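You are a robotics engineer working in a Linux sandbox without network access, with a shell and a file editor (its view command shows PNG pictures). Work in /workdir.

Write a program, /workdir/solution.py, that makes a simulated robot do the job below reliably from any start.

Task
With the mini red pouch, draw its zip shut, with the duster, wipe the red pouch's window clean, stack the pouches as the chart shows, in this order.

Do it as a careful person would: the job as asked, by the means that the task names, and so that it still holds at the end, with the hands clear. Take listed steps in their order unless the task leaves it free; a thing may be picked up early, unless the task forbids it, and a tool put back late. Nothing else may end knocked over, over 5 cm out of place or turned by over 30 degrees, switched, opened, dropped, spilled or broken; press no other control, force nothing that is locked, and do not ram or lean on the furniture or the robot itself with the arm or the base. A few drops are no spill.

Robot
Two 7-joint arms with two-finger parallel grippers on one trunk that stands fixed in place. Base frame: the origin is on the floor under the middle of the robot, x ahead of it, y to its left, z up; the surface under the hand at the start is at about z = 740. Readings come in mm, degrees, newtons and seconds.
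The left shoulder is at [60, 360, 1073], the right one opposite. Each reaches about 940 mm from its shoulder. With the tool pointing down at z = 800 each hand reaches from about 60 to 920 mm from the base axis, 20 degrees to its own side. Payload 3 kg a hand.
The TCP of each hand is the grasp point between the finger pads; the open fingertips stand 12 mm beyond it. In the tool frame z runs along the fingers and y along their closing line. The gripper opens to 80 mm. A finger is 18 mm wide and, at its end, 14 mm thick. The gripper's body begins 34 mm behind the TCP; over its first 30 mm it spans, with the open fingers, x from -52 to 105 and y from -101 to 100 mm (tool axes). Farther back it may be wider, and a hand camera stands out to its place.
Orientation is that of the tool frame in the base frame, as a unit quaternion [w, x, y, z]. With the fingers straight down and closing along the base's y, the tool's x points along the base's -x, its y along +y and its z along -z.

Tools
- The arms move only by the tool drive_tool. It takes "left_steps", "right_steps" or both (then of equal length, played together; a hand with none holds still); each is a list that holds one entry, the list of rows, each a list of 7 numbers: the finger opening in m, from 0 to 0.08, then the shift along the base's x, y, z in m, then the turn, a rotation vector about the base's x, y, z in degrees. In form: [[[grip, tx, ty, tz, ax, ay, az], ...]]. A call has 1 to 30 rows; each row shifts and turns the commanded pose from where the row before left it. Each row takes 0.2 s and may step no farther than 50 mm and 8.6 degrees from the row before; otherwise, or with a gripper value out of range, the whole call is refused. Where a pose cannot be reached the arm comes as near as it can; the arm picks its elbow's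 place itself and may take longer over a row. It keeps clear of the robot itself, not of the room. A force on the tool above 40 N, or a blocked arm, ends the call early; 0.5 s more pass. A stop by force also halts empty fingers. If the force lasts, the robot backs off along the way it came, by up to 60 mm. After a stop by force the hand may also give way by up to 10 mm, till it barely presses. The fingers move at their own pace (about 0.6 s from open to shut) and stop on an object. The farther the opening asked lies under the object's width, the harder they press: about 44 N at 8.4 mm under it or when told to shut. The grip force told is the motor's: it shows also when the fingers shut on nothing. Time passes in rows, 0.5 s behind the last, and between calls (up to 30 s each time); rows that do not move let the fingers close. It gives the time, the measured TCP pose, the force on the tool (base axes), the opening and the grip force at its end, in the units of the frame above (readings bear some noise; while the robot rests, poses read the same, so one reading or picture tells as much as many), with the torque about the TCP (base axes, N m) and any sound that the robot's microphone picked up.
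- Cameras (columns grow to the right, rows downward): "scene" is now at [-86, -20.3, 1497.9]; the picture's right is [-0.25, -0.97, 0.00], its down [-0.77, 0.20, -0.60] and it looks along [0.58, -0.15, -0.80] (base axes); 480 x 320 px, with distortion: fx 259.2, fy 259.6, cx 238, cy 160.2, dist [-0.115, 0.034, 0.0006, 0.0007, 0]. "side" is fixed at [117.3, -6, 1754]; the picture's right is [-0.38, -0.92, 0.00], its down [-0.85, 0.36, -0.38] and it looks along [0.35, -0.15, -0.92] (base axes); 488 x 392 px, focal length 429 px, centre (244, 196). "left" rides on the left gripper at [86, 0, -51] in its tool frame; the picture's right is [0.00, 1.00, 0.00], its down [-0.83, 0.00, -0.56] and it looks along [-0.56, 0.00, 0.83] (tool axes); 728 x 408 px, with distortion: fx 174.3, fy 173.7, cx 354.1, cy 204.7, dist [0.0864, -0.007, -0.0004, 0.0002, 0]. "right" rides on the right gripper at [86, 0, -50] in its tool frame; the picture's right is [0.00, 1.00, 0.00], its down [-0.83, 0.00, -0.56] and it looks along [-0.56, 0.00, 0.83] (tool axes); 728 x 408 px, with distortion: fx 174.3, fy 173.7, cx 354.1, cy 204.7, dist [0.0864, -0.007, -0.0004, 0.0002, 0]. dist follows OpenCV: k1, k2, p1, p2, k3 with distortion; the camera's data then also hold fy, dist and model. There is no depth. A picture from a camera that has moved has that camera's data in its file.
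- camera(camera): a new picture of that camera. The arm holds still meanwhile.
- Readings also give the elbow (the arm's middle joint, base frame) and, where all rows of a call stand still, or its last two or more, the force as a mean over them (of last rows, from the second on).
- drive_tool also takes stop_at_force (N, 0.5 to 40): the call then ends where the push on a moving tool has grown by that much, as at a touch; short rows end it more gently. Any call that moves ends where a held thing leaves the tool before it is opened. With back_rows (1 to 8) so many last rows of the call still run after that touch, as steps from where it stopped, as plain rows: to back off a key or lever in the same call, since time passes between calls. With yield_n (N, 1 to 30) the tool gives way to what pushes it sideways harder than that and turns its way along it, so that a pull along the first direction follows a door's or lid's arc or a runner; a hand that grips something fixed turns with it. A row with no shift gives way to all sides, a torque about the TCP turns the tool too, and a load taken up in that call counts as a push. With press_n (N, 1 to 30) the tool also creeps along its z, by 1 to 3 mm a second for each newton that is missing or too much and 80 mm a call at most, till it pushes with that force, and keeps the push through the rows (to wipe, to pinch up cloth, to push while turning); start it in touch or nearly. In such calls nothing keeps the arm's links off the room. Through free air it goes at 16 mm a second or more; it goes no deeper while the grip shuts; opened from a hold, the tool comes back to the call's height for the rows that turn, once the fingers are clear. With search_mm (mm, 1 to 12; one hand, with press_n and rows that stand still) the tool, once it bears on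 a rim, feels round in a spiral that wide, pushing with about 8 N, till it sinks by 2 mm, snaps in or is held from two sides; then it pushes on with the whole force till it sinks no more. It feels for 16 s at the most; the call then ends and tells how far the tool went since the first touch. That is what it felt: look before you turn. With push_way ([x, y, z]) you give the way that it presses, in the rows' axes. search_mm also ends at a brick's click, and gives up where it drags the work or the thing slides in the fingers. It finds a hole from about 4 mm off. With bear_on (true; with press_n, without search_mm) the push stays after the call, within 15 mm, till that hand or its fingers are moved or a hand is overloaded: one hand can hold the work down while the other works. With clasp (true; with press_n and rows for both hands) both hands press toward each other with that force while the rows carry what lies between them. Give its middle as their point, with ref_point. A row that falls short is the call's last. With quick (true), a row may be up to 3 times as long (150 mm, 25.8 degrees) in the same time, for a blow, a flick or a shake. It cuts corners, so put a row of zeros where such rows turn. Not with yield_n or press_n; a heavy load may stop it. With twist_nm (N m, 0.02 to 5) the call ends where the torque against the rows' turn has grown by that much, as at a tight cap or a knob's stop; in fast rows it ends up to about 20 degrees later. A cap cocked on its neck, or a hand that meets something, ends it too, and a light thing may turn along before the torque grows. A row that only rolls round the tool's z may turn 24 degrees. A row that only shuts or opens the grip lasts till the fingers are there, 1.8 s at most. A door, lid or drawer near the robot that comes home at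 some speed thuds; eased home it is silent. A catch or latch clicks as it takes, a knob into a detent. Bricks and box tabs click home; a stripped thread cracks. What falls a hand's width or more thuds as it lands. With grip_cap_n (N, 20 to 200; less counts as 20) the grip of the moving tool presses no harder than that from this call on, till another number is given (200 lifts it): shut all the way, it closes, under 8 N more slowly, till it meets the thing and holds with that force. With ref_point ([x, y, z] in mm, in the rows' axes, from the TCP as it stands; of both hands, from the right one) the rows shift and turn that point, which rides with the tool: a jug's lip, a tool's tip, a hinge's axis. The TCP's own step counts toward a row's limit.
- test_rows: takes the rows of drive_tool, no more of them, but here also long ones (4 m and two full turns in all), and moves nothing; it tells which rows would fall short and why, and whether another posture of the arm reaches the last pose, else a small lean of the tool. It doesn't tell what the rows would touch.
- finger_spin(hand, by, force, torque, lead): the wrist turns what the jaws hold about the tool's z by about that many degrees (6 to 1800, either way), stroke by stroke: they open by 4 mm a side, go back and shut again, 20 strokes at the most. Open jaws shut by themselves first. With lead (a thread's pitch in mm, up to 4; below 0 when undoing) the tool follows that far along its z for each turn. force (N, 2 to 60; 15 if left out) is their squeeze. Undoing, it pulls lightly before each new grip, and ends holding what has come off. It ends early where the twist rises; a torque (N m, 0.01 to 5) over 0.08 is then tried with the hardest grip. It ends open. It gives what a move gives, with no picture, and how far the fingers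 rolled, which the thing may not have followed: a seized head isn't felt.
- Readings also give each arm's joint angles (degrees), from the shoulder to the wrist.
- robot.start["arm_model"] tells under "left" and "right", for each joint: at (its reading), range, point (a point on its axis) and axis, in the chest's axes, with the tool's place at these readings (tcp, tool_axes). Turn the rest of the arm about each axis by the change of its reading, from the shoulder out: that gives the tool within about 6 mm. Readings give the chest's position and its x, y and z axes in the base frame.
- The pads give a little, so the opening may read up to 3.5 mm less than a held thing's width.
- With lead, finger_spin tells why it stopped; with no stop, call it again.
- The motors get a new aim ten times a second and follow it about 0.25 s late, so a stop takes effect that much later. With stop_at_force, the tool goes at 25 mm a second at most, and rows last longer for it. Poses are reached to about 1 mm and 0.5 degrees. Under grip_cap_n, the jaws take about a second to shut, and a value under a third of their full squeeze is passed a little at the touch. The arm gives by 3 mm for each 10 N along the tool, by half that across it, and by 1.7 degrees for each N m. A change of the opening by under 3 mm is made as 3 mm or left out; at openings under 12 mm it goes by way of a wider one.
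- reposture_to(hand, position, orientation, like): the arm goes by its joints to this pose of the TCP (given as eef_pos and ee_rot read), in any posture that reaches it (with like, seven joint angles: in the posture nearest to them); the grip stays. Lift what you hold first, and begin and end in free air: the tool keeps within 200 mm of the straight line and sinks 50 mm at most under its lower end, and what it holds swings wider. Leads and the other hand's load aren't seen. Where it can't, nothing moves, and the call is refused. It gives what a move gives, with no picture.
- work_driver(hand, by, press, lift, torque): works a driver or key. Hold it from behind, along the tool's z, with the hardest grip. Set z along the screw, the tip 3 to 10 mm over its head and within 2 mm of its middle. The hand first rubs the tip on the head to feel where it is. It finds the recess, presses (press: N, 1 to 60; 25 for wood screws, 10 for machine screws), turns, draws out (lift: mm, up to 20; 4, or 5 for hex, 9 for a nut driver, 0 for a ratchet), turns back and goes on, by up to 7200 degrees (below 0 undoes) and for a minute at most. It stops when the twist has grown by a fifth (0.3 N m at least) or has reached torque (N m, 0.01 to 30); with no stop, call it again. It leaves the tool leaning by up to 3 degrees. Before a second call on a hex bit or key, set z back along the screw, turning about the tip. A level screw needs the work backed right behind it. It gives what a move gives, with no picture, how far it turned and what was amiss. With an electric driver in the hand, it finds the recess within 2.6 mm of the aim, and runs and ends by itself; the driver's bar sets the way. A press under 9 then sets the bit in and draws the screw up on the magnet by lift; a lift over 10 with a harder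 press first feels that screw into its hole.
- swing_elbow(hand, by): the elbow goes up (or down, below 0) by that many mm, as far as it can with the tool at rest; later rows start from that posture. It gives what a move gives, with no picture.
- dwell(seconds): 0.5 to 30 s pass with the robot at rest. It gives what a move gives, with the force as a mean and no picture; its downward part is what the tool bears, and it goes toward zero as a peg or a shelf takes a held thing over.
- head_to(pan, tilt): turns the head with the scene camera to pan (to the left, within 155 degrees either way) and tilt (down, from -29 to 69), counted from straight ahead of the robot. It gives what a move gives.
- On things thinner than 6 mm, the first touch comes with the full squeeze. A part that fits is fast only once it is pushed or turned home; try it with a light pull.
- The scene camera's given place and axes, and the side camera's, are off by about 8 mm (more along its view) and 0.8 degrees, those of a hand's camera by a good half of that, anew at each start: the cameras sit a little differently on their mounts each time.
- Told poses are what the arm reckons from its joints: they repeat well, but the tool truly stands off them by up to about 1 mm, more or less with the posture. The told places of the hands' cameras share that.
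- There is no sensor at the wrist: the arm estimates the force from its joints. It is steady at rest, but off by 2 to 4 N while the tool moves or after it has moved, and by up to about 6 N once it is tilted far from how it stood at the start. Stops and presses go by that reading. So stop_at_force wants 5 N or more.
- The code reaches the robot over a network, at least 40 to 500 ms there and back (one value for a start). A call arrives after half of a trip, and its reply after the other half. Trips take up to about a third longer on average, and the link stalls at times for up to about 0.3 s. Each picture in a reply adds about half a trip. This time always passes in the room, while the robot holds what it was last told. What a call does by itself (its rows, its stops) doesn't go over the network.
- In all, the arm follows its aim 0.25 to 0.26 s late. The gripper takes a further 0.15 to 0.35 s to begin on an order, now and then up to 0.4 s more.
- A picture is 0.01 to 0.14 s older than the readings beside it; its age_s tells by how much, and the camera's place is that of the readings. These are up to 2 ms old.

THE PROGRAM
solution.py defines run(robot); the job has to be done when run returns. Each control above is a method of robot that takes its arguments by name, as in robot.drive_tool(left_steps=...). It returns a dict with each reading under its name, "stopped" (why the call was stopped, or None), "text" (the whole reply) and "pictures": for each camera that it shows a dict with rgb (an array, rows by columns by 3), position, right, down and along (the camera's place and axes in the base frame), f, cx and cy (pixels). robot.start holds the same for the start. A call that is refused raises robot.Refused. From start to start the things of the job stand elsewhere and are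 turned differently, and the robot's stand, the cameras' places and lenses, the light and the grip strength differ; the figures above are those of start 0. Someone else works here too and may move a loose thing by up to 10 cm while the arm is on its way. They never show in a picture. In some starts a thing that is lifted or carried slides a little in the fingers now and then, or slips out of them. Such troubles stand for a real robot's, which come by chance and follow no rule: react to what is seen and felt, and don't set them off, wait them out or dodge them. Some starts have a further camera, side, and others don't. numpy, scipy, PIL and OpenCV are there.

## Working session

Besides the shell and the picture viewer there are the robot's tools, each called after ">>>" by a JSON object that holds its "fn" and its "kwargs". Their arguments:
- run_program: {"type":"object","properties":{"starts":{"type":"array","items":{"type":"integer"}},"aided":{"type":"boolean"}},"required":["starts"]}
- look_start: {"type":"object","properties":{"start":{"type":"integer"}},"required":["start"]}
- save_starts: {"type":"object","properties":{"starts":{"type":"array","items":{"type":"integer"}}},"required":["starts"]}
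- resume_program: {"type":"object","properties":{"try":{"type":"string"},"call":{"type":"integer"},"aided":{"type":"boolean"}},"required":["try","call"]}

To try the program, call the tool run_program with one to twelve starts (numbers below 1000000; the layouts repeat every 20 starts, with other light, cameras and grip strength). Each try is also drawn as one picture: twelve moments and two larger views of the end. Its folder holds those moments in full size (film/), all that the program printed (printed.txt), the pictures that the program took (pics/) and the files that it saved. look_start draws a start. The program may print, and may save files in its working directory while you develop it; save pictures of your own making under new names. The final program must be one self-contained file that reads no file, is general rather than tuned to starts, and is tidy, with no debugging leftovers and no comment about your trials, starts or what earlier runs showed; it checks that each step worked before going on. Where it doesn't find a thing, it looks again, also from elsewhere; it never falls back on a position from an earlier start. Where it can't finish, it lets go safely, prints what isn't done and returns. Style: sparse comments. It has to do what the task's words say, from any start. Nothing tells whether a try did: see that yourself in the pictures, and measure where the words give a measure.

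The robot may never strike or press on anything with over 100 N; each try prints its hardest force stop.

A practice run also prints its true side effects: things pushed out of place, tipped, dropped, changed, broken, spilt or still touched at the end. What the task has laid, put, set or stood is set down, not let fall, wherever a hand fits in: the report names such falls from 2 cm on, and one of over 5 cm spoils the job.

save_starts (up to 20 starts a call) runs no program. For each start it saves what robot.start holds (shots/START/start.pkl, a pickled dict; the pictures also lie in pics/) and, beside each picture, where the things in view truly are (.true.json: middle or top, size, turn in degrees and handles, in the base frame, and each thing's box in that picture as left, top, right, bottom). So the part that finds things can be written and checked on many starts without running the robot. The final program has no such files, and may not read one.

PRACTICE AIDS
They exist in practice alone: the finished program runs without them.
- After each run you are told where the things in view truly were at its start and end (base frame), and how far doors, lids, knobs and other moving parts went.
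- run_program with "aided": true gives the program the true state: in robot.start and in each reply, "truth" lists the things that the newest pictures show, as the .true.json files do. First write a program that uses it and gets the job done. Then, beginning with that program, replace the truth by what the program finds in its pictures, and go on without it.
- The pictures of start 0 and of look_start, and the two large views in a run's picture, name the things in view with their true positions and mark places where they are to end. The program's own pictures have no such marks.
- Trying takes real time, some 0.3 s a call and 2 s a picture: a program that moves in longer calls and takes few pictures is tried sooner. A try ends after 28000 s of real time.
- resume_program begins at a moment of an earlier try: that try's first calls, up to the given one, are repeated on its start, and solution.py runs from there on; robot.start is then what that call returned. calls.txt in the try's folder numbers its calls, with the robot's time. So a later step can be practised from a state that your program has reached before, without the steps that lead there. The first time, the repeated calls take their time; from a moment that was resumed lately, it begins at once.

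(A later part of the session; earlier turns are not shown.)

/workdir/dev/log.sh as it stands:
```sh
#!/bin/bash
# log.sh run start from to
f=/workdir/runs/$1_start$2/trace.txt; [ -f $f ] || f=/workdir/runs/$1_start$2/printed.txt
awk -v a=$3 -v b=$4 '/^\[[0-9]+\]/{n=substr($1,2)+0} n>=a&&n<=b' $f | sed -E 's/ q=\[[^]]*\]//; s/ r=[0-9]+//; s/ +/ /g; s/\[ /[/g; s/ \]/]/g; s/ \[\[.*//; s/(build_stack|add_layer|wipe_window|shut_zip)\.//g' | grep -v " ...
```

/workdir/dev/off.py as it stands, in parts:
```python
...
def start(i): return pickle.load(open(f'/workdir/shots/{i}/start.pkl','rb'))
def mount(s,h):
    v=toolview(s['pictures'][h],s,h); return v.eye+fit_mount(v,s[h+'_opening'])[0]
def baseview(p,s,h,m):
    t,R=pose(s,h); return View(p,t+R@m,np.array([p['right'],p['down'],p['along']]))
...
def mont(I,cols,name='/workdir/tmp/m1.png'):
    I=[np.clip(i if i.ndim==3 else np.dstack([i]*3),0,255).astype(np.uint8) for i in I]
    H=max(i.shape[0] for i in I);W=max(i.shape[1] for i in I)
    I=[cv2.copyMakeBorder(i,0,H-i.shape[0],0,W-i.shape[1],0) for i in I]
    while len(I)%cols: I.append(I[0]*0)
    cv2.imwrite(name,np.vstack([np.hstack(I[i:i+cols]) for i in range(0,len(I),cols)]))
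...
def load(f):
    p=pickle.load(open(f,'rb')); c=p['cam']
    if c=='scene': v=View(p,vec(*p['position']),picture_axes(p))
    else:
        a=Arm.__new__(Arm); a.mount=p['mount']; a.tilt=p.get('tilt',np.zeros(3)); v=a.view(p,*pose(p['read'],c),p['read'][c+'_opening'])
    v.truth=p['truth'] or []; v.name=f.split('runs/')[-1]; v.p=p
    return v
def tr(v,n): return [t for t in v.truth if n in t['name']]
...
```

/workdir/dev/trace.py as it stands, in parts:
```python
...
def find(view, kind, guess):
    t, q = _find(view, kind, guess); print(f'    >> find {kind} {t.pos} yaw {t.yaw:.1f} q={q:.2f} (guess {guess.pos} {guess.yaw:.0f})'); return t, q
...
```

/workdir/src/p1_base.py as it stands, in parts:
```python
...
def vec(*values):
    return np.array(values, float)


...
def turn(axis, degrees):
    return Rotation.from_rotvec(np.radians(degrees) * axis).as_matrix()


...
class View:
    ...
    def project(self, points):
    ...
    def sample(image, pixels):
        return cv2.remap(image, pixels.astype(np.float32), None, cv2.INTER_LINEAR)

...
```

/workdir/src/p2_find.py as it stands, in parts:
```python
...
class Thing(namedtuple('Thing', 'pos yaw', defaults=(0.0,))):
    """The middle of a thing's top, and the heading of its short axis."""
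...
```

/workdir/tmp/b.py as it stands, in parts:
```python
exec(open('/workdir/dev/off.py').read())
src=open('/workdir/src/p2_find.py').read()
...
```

View /workdir/tmp/m1.png

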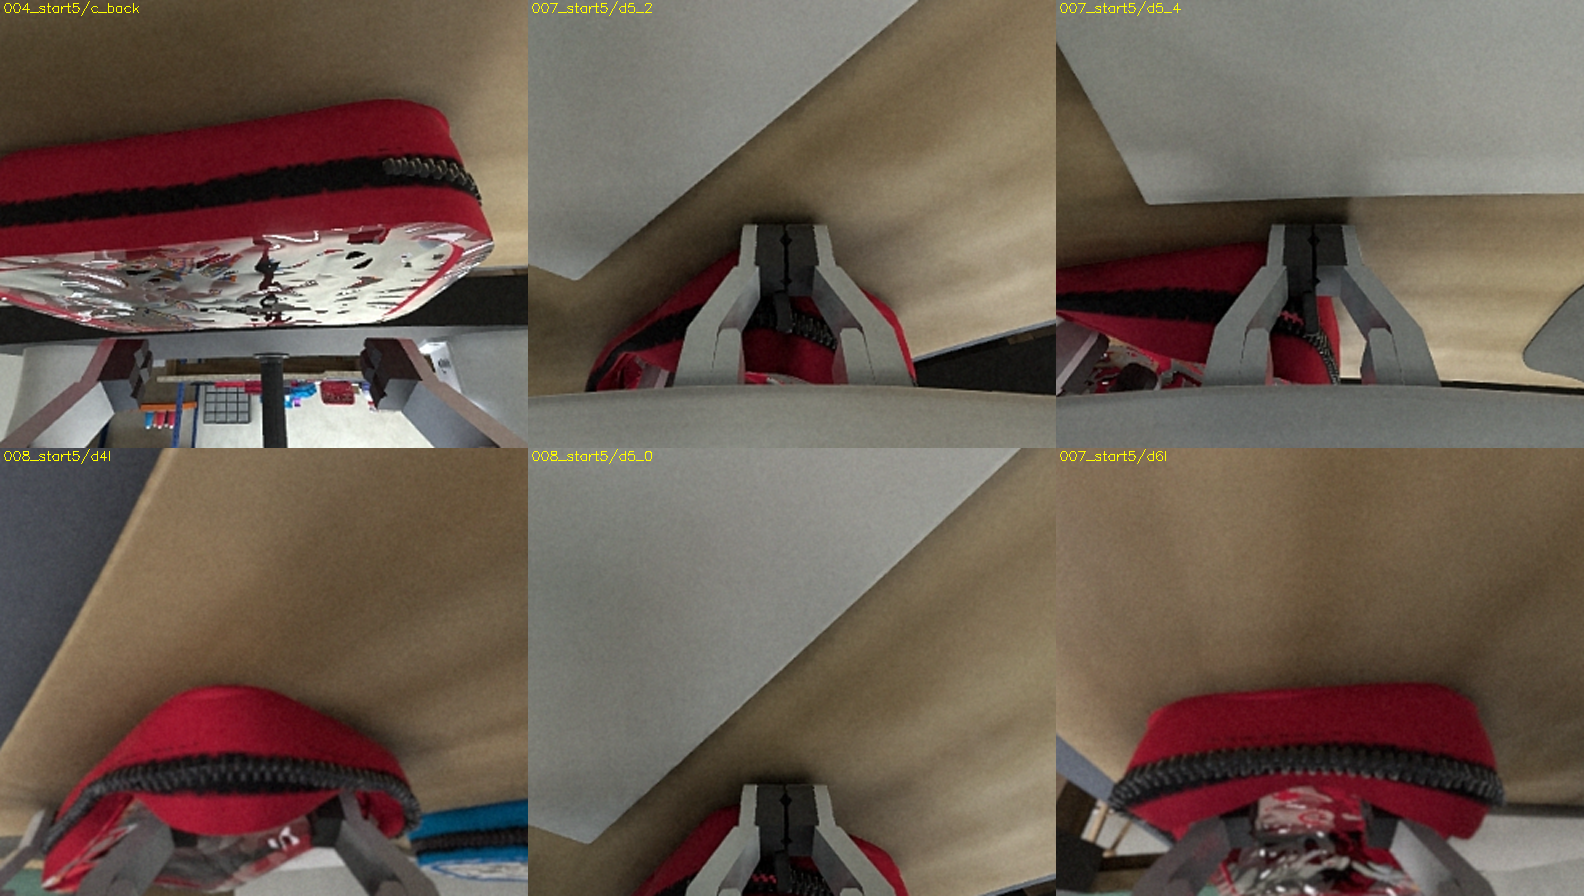

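```bash
cd /workdir && cat > tmp/a.py <<'E'
exec(open('/workdir/dev/off.py').read())
m=mount(start(5),'right')
def ld(f):
    p=pickle.load(open(f,'rb')); v=baseview(p,p['read'],'right',m); v.truth=p['truth']; return v
def unroll(v,t):
    S,H=np.meshgrid(np.arange(-70,100,0.125),np.arange(2,-38,-0.125))
    b=np.clip((abs(S)-26.3)/26,0,np.pi/2)*np.sign(S)
    P=np.stack([np.clip(S,-26.3,26.3)+26*np.sin(b),-50.8-26*np.cos(b)+np.maximum(abs(S)-26.3-13*np.pi,0),H],-1)
    im=np.clip(v.sample(v.rgb[...,::-1].copy(),v.project(t.pos+P@turn(Z,-t.yaw)))*1.6,0,255).astype(np.uint8)
    for s in range(-60,100,10): cv2.putText(im,f'|{s}',((s+70)*8-2,310),0,0.45,(255,255,255),1)
    return im
I=[unroll(ld('runs/004_start5/c_back.pkl'),Thing(vec(470,-40,785),0)),unroll(ld('runs/003_start5/b_right.pkl'),Thing(vec(470,-40,785),0))]
for n in ('d6','d7'):
    v=ld(f'runs/008_start5/{n}.pkl'); T=tr(v,'red')[0]; print(T); t,q=find(v,'red',Thing(vec(*T['centre'][:2],785),20)); print(t,q); I.append(unroll(v,t))
mont(I,1)
E
python tmp/a.py; tail -15 dev/e7.py | cut -c1-200
```

```text
{'name': 'mini red pouch', 'centre': [468.0, -18.0, 763.0], 'corners': [[397.0, 26.0, 762.0], [458.0, -99.0, 762.0], [539.0, -58.0, 763.0], [478.0, 65.0, 762.0]], 'top_z': 786.0}
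Thing(pos=array([433.5,   3.5, 785. ]), yaw=np.float64(-58.75)) 0.2591868042945862
{'name': 'mini red pouch', 'centre': [468.0, -19.0, 768.0], 'corners': [[396.0, 26.0, 771.0], [459.0, -101.0, 761.0], [540.0, -60.0, 762.0], [477.0, 66.0, 761.0]], 'top_z': 786.0}
Thing(pos=array([470.38, -17.88, 785.  ]), yaw=np.float64(26.75)) 0.43910112977027893
    b.pic('left', 'd4l')
    def at(s):
        p, a = track(s, 3); a = min(a, 155)
        return (c + P @ (p + Rz(a) @ V(-13, 0, 0)) + V(0, 0, 766), P @ Rz(a) @ DOWN)
    S = [-25, 45, 63, 72, 81, 90]
    for i in range(5):
        b.path('right', [at(s) for s in np.arange(S[i], S[i + 1] + 1, 4.5)], speed=8, wait=2); tr(b, N, c)
        b.pic('right', f'd5_{i}')
        if np.linalg.norm(b.F('right')) > 9: break
    b.go('right', *at(68), speed=6); tr(b, N, c)
    b.go('right', g=14, wait=3); b.pic('right', 'd6'); tr(b, N, c)
    b.by('right', (15, -10, 5), speed=10)
    b.by('left', (0, 0, 70), speed=15)
    b.by('left', (0, 200, 70))
    b.go('right', c + V(50, -50, 815), Rz(165) @ rot('y', -15) @ DOWN); b.pic('right', 'd7'); tr(b, N, c)
```

View /workdir/tmp/m1.png

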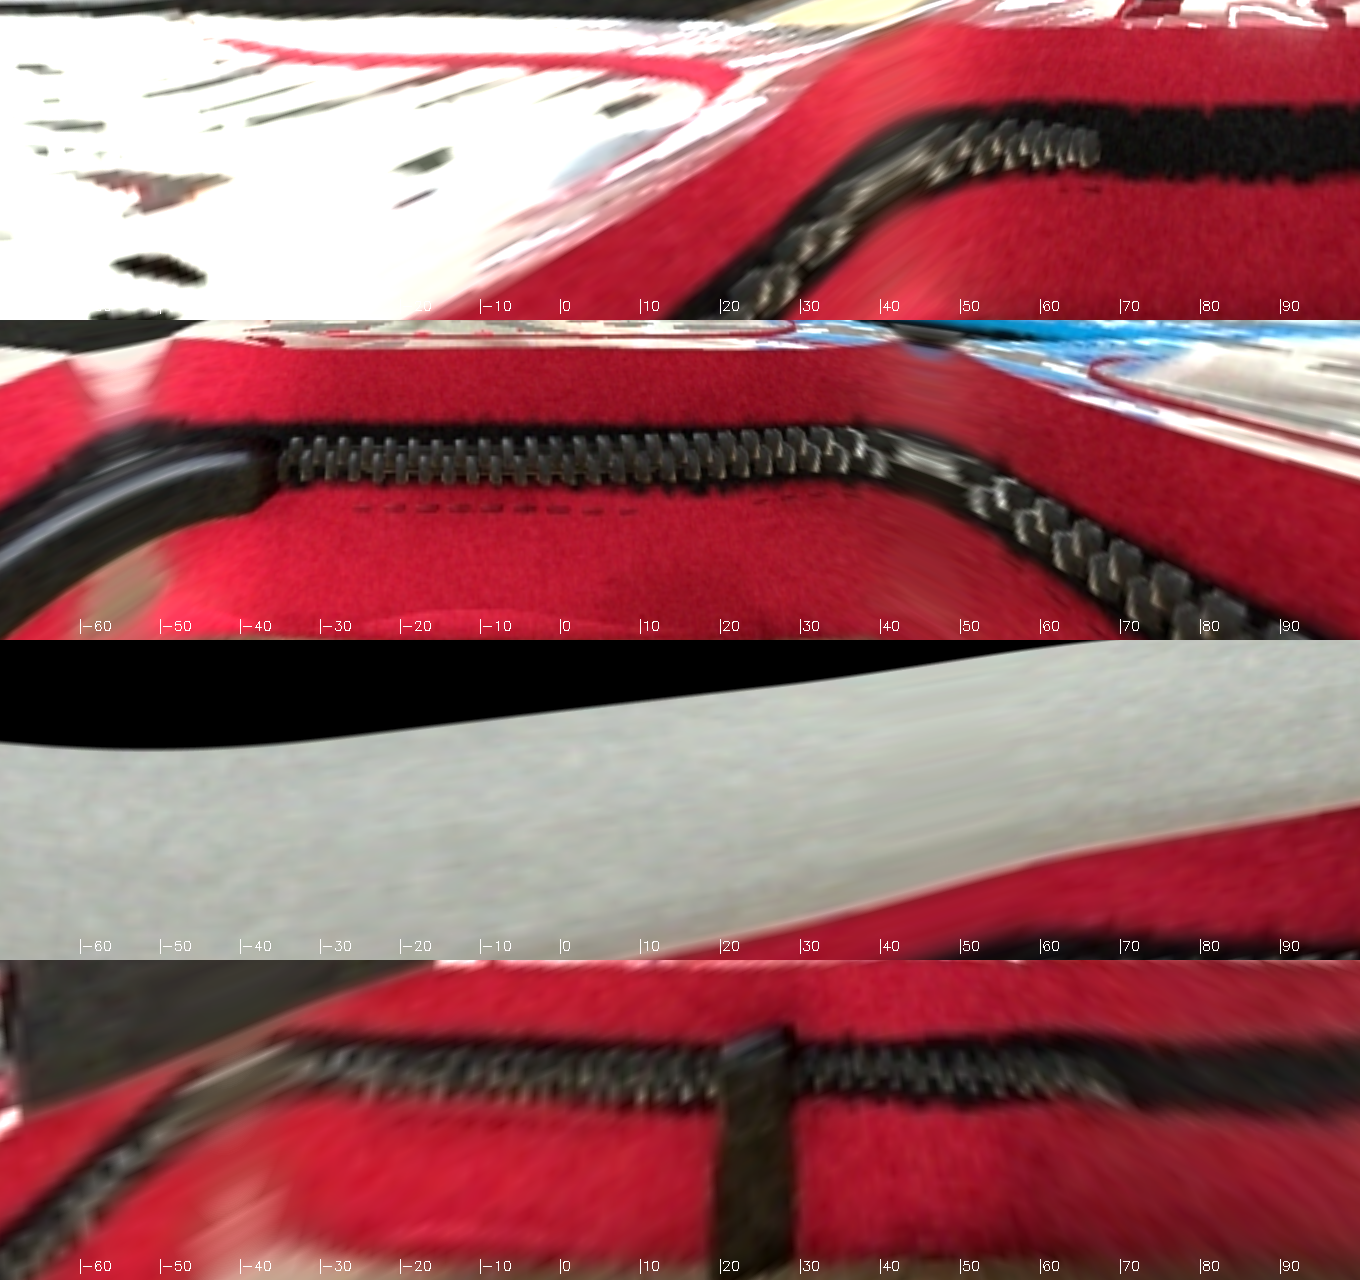

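```bash
cd /workdir && diff <(tail -22 runs/008_start5/solution.py) <(tail -22 runs/009_start5/solution.py); cut -c1-230 runs/009_start5/printed.txt | sed -E 's/rerr=\[[^]]*\]//; s/q=\[[^]]*\].*//' | grep -v " pic "; ls runs/009_start5/; sed -i 's/008_start5/009_start5/; s/^I=\[unroll.*/I=[]/; s/for n in (.d6.,.d7.)/for n in ("d7",)/; s/^mont(I,1)/I.append(cv2.resize(v.rgb[50:350,60:660,::-1],None,fx=2,fy=2));mont(I,1)/' tmp/a.py; python tmp/a.py
```

```text
1d0
<     return V(a + off, -bb + r + s - r * np.pi / 2, 0), 180
5,7c4,7
<     RL = Rz(-47) @ rot('y', -18) @ DOWN
<     b.go('left', c + V(-10, 40, 830), RL, g=40)
<     b.go('left', c + V(-10, 40, 768), speed=8, wait=2); tr(b, N, c)
---
>     RL = Rz(-50) @ rot('y', -17) @ DOWN
>     b.go('left', c + V(-5, 33, 830), RL, g=50)
>     b.go('left', c + V(-5, 33, 772), speed=8); tr(b, N, c)
>     o = b.go('left', wait=4, press_n=22, bear_on=True, push_way=[0, 0, -1]); tr(b, N, c); print(o['text'][:300])
[1] t=21.5 left pos=[468.4  -8.9 829.5] err=[ 0.4 -0.9 -0.5]  F=[-1.4  1.8 -1.8] open=50.0 gf=0.0 
[2] t=24.0 left pos=[468.9  -8.8 774.6] err=[ 0.9 -0.8  2.6]  F=[-1.1  2.3  5. ] open=50.0 gf=0.0 
       {'centre': [471.0, -43.0, 764.0], 'corners': [[426.0, 27.0, 762.0], [434.0, -131.0, 753.0], [523.0, -107.0, 764.0], [515.0, 32.0, 761.0]], 'top_z': 785.0}
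[3] t=25.8 left pos=[469.7  -9.3 766.8] err=[ 0.8 -0.5 -7.8]  F=[-1.9  2.5 20.1] open=50.1 gf=0.4 
       {'centre': [472.0, -43.0, 761.0], 'corners': [[427.0, 26.0, 763.0], [434.0, -131.0, 753.0], [523.0, -107.0, 762.0], [515.0, 32.0, 761.0]], 'top_z': 784.0}
t: 25.8
left_eef_pos: [469.7, -9.3, 766.8]
left_ee_rot: [0.137, 0.418, 0.896, -0.064]
left_contact_force: [-1.9, 2.5, 20.1]
left_mean force: [-1.23, 2.66, 13.94]
left_still pressing with: 22
left_wrist_torque: [-0.34, 0.13, 0.21]
left_opening: 50.1
left_gripper_force: 0.4
left_joint angles: [47.3, 3
[5] t=32.0 right pos=[ 527.8 -118.4  766.4] err=[-0.8 -0.8  0.4]  F=[-1.7  0.6  0.9] open=1.4 gf=37.0 
       {'centre': [475.0, -43.0, 762.0], 'corners': [[427.0, 25.0, 763.0], [434.0, -112.0, 764.0], [529.0, -120.0, 755.0], [515.0, 32.0, 761.0]], 'top_z': 787.0}
[7] t=34.9 right pos=[540.6 -92.1 766.1] err=[0.5 0.2 0.1]  F=[ 0.4 -2.5  0.9] open=1.4 gf=37.1 
       {'centre': [475.0, -42.0, 763.0], 'corners': [[427.0, 25.0, 763.0], [434.0, -112.0, 764.0], [542.0, -93.0, 755.0], [515.0, 32.0, 761.0]], 'top_z': 789.0}
[9] t=37.3 right pos=[540.9 -84.6 766.1] err=[ 1.3 -1.3  0.1]  F=[ 2.9 -6.   1.7] open=1.4 gf=36.9 
       {'centre': [475.0, -40.0, 763.0], 'corners': [[427.0, 26.0, 763.0], [435.0, -111.0, 766.0], [543.0, -85.0, 755.0], [515.0, 33.0, 761.0]], 'top_z': 790.0}
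[11] t=39.6 right pos=[539.3 -75.  765.9] err=[ 0.2 -0.7 -0.1]  F=[ 2.9 -7.2  1.1] open=1.4 gf=36.7 
       {'centre': [475.0, -38.0, 765.0], 'corners': [[427.0, 26.0, 763.0], [436.0, -110.0, 769.0], [541.0, -75.0, 755.0], [515.0, 34.0, 761.0]], 'top_z': 792.0}
[13] t=42.3 right pos=[539.4 -66.3 766.3] err=[ 0.8 -1.   0.3]  F=[ 3.  -7.6  2.5] open=1.4 gf=37.2 
       {'centre': [475.0, -36.0, 765.0], 'corners': [[427.0, 27.0, 763.0], [438.0, -109.0, 768.0], [541.0, -67.0, 755.0], [515.0, 34.0, 761.0]], 'top_z': 794.0}
[15] t=44.5 right pos=[539.4 -84.6 766. ] err=[-0.4  2.7  0. ]  F=[ 2.9 -2.2  1.8] open=1.4 gf=37.0 
       {'centre': [474.0, -39.0, 763.0], 'corners': [[427.0, 27.0, 763.0], [433.0, -110.0, 767.0], [541.0, -85.0, 755.0], [515.0, 34.0, 761.0]], 'top_z': 790.0}
[16] t=46.5 right pos=[539.1 -83.5 765.7] err=[-0.3  1.1 -0.3]  F=[2.7 0.4 0.9] open=14.3 gf=0.1 
       {'centre': [474.0, -41.0, 763.0], 'corners': [[427.0, 27.0, 763.0], [430.0, -110.0, 764.0], [550.0, -87.0, 763.0], [515.0, 32.0, 761.0]], 'top_z': 789.0}
[18] t=48.2 right pos=[553.  -93.6 770.1] err=[-1.1 -0.1 -0.6]  F=[-0.6  0.9  0.4] open=14.4 gf=0.0 
[19] t=50.0 left pos=[468.3  -7.2 825.7] err=[ -1.4   2.1 -11.1]  F=[-0.1  2.  -0.4] open=50.0 gf=0.1 
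[20] t=52.1 left pos=[468.  192.5 896.7] err=[-0.3 -0.3  1. ]  F=[-0.1  0.7 -1.8] open=50.0 gf=0.0 
[21] t=53.5 right pos=[523.5 -91.2 815.7] err=[ 0.5 -0.2  0.7]  F=[0.8 0.7 0.6] open=14.4 gf=0.1 
       {'centre': [471.0, -43.0, 767.0], 'corners': [[425.0, 29.0, 771.0], [425.0, -112.0, 761.0], [533.0, -106.0, 751.0], [515.0, 29.0, 761.0]], 'top_z': 786.0}
calls.txt
d4l.pkl
d5_0.pkl
d5_1.pkl
d5_2.pkl
d5_3.pkl
d5_4.pkl
d6.pkl
d7.pkl
film
film.png
pics
printed.txt
solution.py
{'name': 'mini red pouch', 'centre': [471.0, -43.0, 767.0], 'corners': [[425.0, 29.0, 771.0], [425.0, -112.0, 761.0], [533.0, -106.0, 751.0], [515.0, 29.0, 761.0]], 'top_z': 786.0}
Thing(pos=array([473.62, -42.5 , 785.  ]), yaw=np.float64(2.0)) 0.47914037108421326
```

View /workdir/tmp/m1.png

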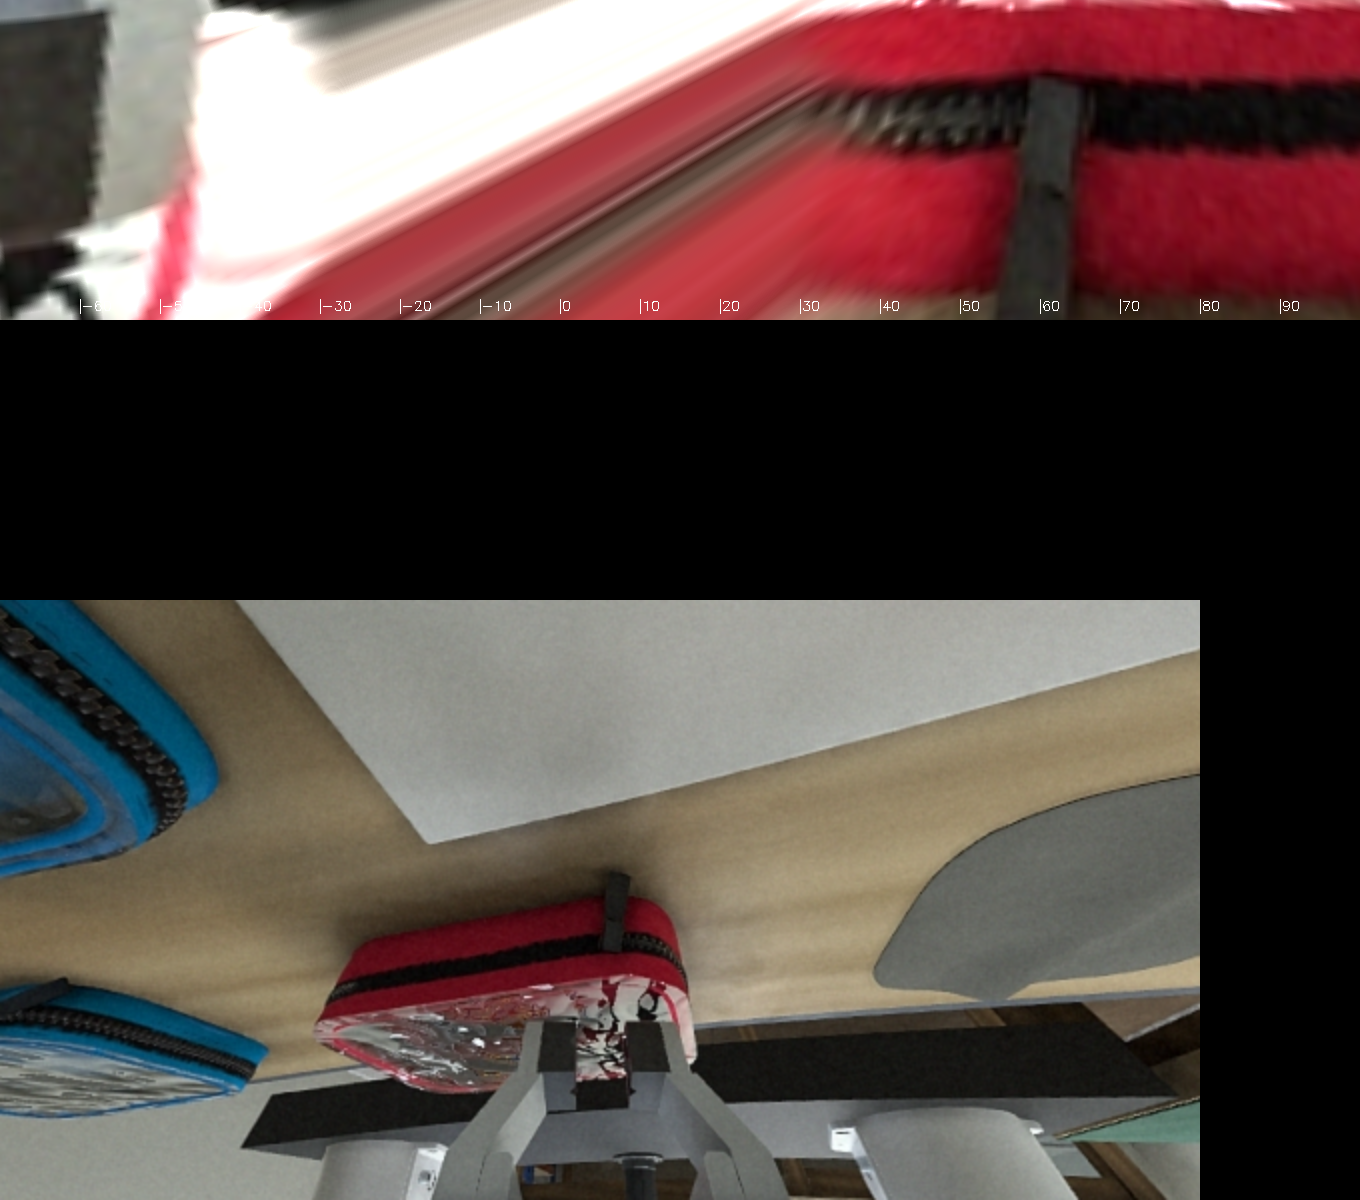

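```bash
cd /workdir && dev/log.sh 016 11 12 15 400; grep -h "STOP" runs/016_start*/printed.txt | grep -v "changed by as much" | sed -E 's/ q=\[[^]]*\]//' | grep -v "held thing" | cut -c1-420; dev/log.sh 016 21 19 36; dev/log.sh 016 24 52 82
```

```text
[12] t=18.9 survey.gauge.swing r [518.5 -319.1 900.3] a=[0 0 0] e=0.6 F=[0.6 1.5 0.1] o=80.1 g=0.1
[13] t=20.5 survey.gauge r [518.6 -319.2 789.9] a=[0 0 0] e=0.5 F=[0.5 -0.9 0.1] o=0.0 g=19.4
[14] t=24.2 survey.gauge r [519.1 -319.4 761.6] a=[0 0 0] e=31.6 F=[2.5 1.6 -1.1] o=9.8 g=1.7 STOP stopped in row 16 (right hand): the force on the tool passed its limit at 40 N (the readings are from after the stop); the commanded pose is now the measured one
 T packing card [675, -445, 804] 0.0 90 
 T packing card [675, -481, 804] 0.0 90 
 T packing card [675, -517, 804] 0.0 90 
 T packing card [675, -553, 804] 0.0 90 
[15] t=25.6 survey.gauge r [518.8 -320.7 903.4] a=[0 0 0] e=1.6 F=[1.5 0.6 -1.5] o=0.0 g=0.1
[14] t=24.2 r=51 survey.gauge r [ 519.1 -319.4  761.6] a=[0 0 0] e=31.6 F=[ 2.5  1.6 -1.1] o=9.8 g=1.7 STOP stopped in row 16 (right hand): the force on the tool passed its limit at 40 N (the readings are from after the stop); the commanded pose is now the measured one
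[14] t=25.9 r=52 survey.gauge r [ 396.1 -221.4  761.3] a=[0 0 0] e=31.3 F=[-0.1  0.1  1.3] o=0.0 g=0.0 STOP stopped in row 16 (right hand): the force on the tool passed its limit at 40 N (the readings are from after the stop); the commanded pose is now the measured one
[19] t=35.3 locate.swing r [676. -175.7 938.9] a=[0 0 0] e=1.0 F=[-1.8 0.6 -0.5] o=80.0 g=0.1
 >> find plate [647.2 -189.5 757.] yaw 4.0 q=0.70 (guess [636.1 -179.9 757.] 0)
[21] t=37.0 take_card.locate.swing r [581.3 -330.5 1001.1] a=[0 0 0] e=0.5 F=[0.1 0.6 -1.] o=80.0 g=0.0
 >> find rack [574.6 -416.3 859.] yaw 0.0 q=1.06 (guess [595.6 -404.9 859.] -90)
[23] t=40.1 take_card r [574.8 -415.9 891.2] a=[0 0 0] e=0.5 F=[-1.2 0.6 1.3] o=16.2 g=0.2
[24] t=42.5 take_card r [575.1 -416. 846.1] a=[0 0 0] e=0.5 F=[0.8 0.6 1.6] o=16.2 g=0.1
[25] t=44.3 take_card r [574.2 -416.3 846.2] a=[0 0 0] e=0.4 F=[0.6 -0.3 0.5] o=1.5 g=32.7
[26] t=46.3 take_card r [574.3 -416.1 975.3] a=[0 0 0] e=0.8 F=[-0.5 -0.2 -0.8] o=1.5 g=32.9
 T packing card [574, -416, 933] 0.0 90 
[27] t=47.6 lay_card.swing r [588.7 -301.4 976.] a=[47 0 11] e=1.4 F=[0.9 -0.7 0.1] o=1.5 g=33.2
 T packing card [594, -307, 935] 47.0 79 
[28] t=49.5 lay_card.swing r [646.1 -188.5 976.2] a=[94 0 22] e=0.6 F=[-1.7 -1.4 0.] o=1.5 g=33.0
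 T packing card [662, -187, 937] 94.0 68 
 >> find plate [646.9 -187.6 757.] yaw 4.2 q=0.62 (guess [647.2 -189.5 757.] 4)
[30] t=52.0 lay_card r [646.6 -188.7 848.4] a=[94 0 22] e=0.9 F=[-2. -0.8 -0.4] o=1.5 g=32.6
 T packing card [662, -187, 809] 94.0 68 
[31] t=53.8 lay_card r [646.6 -188.5 848.5] a=[94 0 22] e=0.9 F=[-2.1 -0.9 -0.1] o=80.0 g=0.1
 T packing card [646, -188, 798] 94.0 47 
[32] t=57.4 lay_card r [609. -191.2 782.4] a=[94 0 14] e=0.7 F=[0.7 -0.8 -0.1] o=80.0 g=0.0
 T packing card [660, -188, 758] 94.0 0 
[33] t=58.6 locate r [609. -191.4 903.3] a=[94 0 14] e=0.9 F=[-0.8 -0.9 -0.7] o=80.0 g=0.1
[34] t=60.5 locate.swing r [615.8 -188.5 913.] a=[47 0 7] e=0.7 F=[-0.8 0.7 0.4] o=80.0 g=0.1
[35] t=62.1 locate.swing r [675.3 -184.5 921.5] a=[0 0 0] e=0.6 F=[-1. -0.3 0.4] o=80.0 g=0.1
 >> find card [661.1 -188.7 759.] yaw 4.0 q=0.80 (guess [647.2 -189.5 759.] 4)
LAYER card [13.9 0.8 2.] 0.0
[52] t=94.9 next_pouch.locate.swing l [748.9 176.1 904.6] a=[-90 0 0] e=1.3 F=[-1.3 -1.2 -0.7] o=80.0 g=0.0
[53] t=96.5 next_pouch.locate l [749.2 174.9 898.] a=[-90 0 0] e=0.4 F=[-0.6 -2.7 0.1] o=80.0 g=0.0
 >> find blue [745. 206.8 774.] yaw -0.5 q=0.65 (guess [745.7 209.9 774.] 0)
[55] t=99.5 next_pouch.take_pouch l [700.6 206.9 769.5] a=[-90 0 0] e=1.0 F=[-0.5 -1.4 2.8] o=29.6 g=0.2
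 T mini blue pouch [745, 203, 759] 772.0
[56] t=102.3 next_pouch.take_pouch l [700.6 206.7 770.2] a=[-90 0 0] e=1.8 F=[-1.1 -0.9 4.1] o=3.0 g=22.6
 T mini blue pouch [740, 202, 760] 773.0
[57] t=105.4 next_pouch.take_pouch l [720.2 207.2 919.2] a=[-90 0 0] e=0.8 F=[0. -0.1 -0.6] o=2.9 g=22.0
 T mini blue pouch [737, 203, 868] 920.0
[58] t=108.4 next_pouch.lay_pouch l [710.6 17.2 918.7] a=[-90 0 0] e=0.4 F=[-0.5 -2. -1.3] o=2.9 g=22.1
 T mini blue pouch [727, 14, 868] 920.0
[60] t=112.8 next_pouch.lay_pouch l [698.3 17.2 776.4] a=[-90 0 0] e=1.1 F=[-0.6 -1.4 2.1] o=2.9 g=21.9
 T mini blue pouch [737, 14, 762] 777.0
[61] t=114.3 next_pouch.lay_pouch l [698.7 16.8 775.3] a=[-90 0 0] e=0.4 F=[-0.8 -1.4 0.1] o=15.2 g=3.4
 T mini blue pouch [742, 13, 761] 773.0
[62] t=116.0 next_pouch.lay_pouch l [698.1 17.3 828.3] a=[-90 0 0] e=0.8 F=[-1.1 -1.2 0.5] o=14.8 g=2.5
 T mini blue pouch [734, 13, 787] 824.0
[63] t=117.2 next_pouch.park l [698.7 16.8 902.1] a=[-90 0 0] e=2.4 F=[-1.7 -0.6 0.6] o=13.9 g=0.0 STOP stopped in row 2 (left hand): the held thing left the tool; the co
 T mini blue pouch [714, 14, 761] 773.0
add_layer: stopped in row 2 (left hand): the held thing left the tool; the commanded pose is now the measured one
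[64] t=118.4 let_go l [698.6 17.5 946.5] a=[-90 0 0] e=0.9 F=[0.2 -0.5 0.] o=13.9 g=0.1
[65] t=119.7 let_go l [698.1 56.9 1036.7] a=[-90 0 0] e=0.7 F=[-2.7 -0.6 0.1] o=13.9 g=0.0
[66] t=122.3 let_go.park.swing l [419.3 580.6 1020.3] a=[0 0 0] e=1.0 F=[-0.4 -1.8 0.4] o=13.9 g=0.1
[67] t=123.2 next_pouch.park.swing r [419.9 -580.4 1020.3] a=[0 0 0] e=0.5 F=[0.7 0. 0.2] o=13.9 g=0.3
[68] t=126.5 next_pouch.locate.swing l [749.5 176.4 904.6] a=[-90 0 0] e=1.6 F=[-1.1 -1.7 0.1] o=13.9 g=0.1
[69] t=128.7 next_pouch.locate l [749.2 174.8 897.8] a=[-90 0 0] e=0.2 F=[-1.6 -1.5 0.3] o=80.0 g=0.1
 >> find blue [580.1 182.9 774.] yaw -4.5 q=0.51 (guess [745.7 209.9 774.] 0)
[71] t=129.9 next_pouch.locate l [749.1 174.9 904.8] a=[-90 0 0] e=0.4 F=[0.3 -1. 0.] o=80.0 g=0.1
[72] t=131.0 next_pouch.locate.swing l [749.1 174.6 1008.1] a=[-90 0 0] e=0.6 F=[0. -1.5 -1.3] o=80.0 g=0.0
 >> find blue [580.5 181.5 774.] yaw 0.5 q=0.50 (guess [745.7 209.9 774.] 0)
[74] t=132.7 next_pouch.locate.swing l [749.3 305.3 987.9] a=[-90 0 0] e=0.6 F=[-0.1 -2.3 -0.4] o=80.0 g=0.2
 >> find blue [604.4 201.6 774.] yaw 79.8 q=0.28 (guess [745.7 287.9 774.] 0)
[76] t=134.7 next_pouch.locate.swing l [749.2 44.2 987.5] a=[-90 0 0] e=0.7 F=[-1. 1.3 -0.5] o=80.0 g=0.1
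 >> find blue [713.4 17.9 774.] yaw -1.0 q=0.56 (guess [745.7 131.9 774.] 0)
[78] t=136.1 next_pouch.locate.swing l [717. -16.7 904.5] a=[-90 0 0] e=0.5 F=[0. -2.5 0.4] o=80.0 g=0.0
[79] t=136.9 next_pouch.locate l [716.9 -17. 897.8] a=[-90 0 0] e=0.2 F=[0.2 -1. 0.9] o=80.0 g=0.0
 >> find blue [713. 16.8 774.] yaw -0.8 q=0.63 (guess [713.4 17.9 774.] -1)
[81] t=140.0 next_pouch.take_pouch l [669.1 17. 770.] a=[-91 0 0] e=1.7 F=[-1.1 -1.6 3.2] o=29.9 g=0.1
 T mini blue pouch [714, 14, 759] 772.0
[82] t=143.1 next_pouch.take_pouch l [668.8 17.3 769.9] a=[-91 0 0] e=1.4 F=[-0.8 -0.7 3.4] o=2.9 g=25.6
 T mini blue pouch [708, 14, 760] 774.0
```

```bash
cd /workdir && for d in runs/013* runs/014* runs/016*; do echo "$d: $(grep -hE "T (white|pouch batch)" $d/printed.txt | sed -E 's/ +T (white stacking |pouch batch )//' | tr '\n' ';' | cut -c1-250) | $(grep -h "T duster" $d/printed.txt | head -2| sed -E 's/ +T //; s/\[\[.*//' | tr '\n' ';')"; done; python - <<'E'
import pickle
s=pickle.load(open('/workdir/shots/12/start.pkl','rb')); print([k for k in s]); print(s.get('text','')[-300:])
E
```

```text
runs/013_start0: plate [540, -245, 753] -90.0 0  ;board [455, -140, 755] -90.0 0  ; | duster [370, -370, 751]   758.0 ;
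runs/013_start1: plate [646, -189, 753] 94.0 0  ;board [505, -90, 755] -90.0 0  ; | duster [420, -320, 751]   758.0 ;
runs/013_start9: plate [740, -145, 753] -90.0 0  ;board [655, -40, 755] -90.0 0  ; | duster [570, -270, 751]   758.0 ;
runs/014_start0: plate [540, -245, 753] -90.0 0  ;board [455, -140, 755] -90.0 0  ; | duster [370, -370, 751]   758.0 ;
runs/014_start11: plate [690, -295, 753] -90.0 0  ;board [605, -190, 755] -90.0 0  ; | duster [520, -420, 751]   758.0 ;
runs/014_start4: plate [740, -195, 753] -90.0 0  ;board [655, -90, 755] -90.0 0  ; | duster [570, -320, 751]   758.0 ;
runs/016_start0: plate [540, -245, 753] -90.0 0  ;board [455, -140, 755] -90.0 0  ; | duster [370, -370, 751]   758.0 ;duster [371, -369, 754]   778.0 ;
runs/016_start11: plate [690, -295, 753] -90.0 0  ;board [605, -190, 755] -90.0 0  ; | duster [520, -420, 751]   758.0 ;duster [523, -419, 754]   782.0 ;
runs/016_start12: plate [680, -268, 753] 93.0 0  ;board [555, -140, 755] -90.0 0  ;plate [682, -268, 762] 92.0 14  ;plate [681, -268, 753] 92.0 0  ; | duster [470, -370, 751]   758.0 ;
runs/016_start16: plate [690, -145, 753] -90.0 0  ;board [605, -40, 755] -90.0 0  ; | duster [520, -270, 751]   758.0 ;duster [521, -270, 754]   778.0 ;
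runs/016_start20: plate [540, -245, 753] -90.0 0  ;board [455, -140, 755] -90.0 0  ; | duster [370, -370, 751]   758.0 ;
runs/016_start21: plate [646, -189, 753] 94.0 0  ;board [505, -90, 755] -90.0 0  ; | duster [420, -320, 751]   758.0 ;
runs/016_start23: plate [602, -316, 753] -164.0 0  ;board [505, -190, 755] -90.0 0  ; | duster [420, -420, 751]   758.0 ;
runs/016_start24: plate [740, -195, 753] -90.0 0  ;board [655, -90, 755] -90.0 0  ; | duster [570, -320, 751]   758.0 ;
runs/016_start28: plate [556, -199, 753] 45.0 0  ;board [455, -90, 755] -90.0 0  ; | duster [370, -320, 751]   758.0 ;
runs/016_start3: plate [602, -316, 753] -164.0 0  ;board [505, -190, 755] -90.0 0  ; | duster [420, -420, 751]   758.0 ;duster [416, -415, 752]   779.0 ;
runs/016_start4: plate [740, -195, 753] -90.0 0  ;board [655, -90, 755] -90.0 0  ; | duster [570, -320, 751]   758.0 ;duster [570, -321, 754]   777.0 ;
runs/016_start8: plate [556, -199, 753] 45.0 0  ;board [455, -90, 755] -90.0 0  ; | duster [370, -320, 751]   758.0 ;duster [371, -320, 754]   776.0 ;
['stopped', 'text', 't', 'left_eef_pos', 'left_ee_rot', 'left_contact_force', 'left_wrist_torque', 'left_opening', 'left_gripper_force', 'left_joint angles', 'left_elbow', 'right_eef_pos', 'right_ee_rot', 'right_contact_force', 'right_wrist_torque', 'right_opening', 'right_gripper_force', 'right_joint angles', 'right_elbow', 'chest position', 'chest axes', 'head pan, tilt', 'pictures', 'arm_model']
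: [0.0, 0.0, 0.0]
right_opening: 80.2
right_gripper_force: 0.1
right_joint angles: [-10.5, -26.6, 0.7, 144.1, 0.4, 62.4, -10.1]
right_elbow: [-6.0, -347.1, 1392.8]
chest position: [0.0, -0.0, 1073.0]
chest axes: [[1.0, 0.0004, 0.0], [-0.0004, 1.0, 0.0], [0.0, 0.0, 1.0]]
head pan, tilt: [-12.9, 48.2]
```

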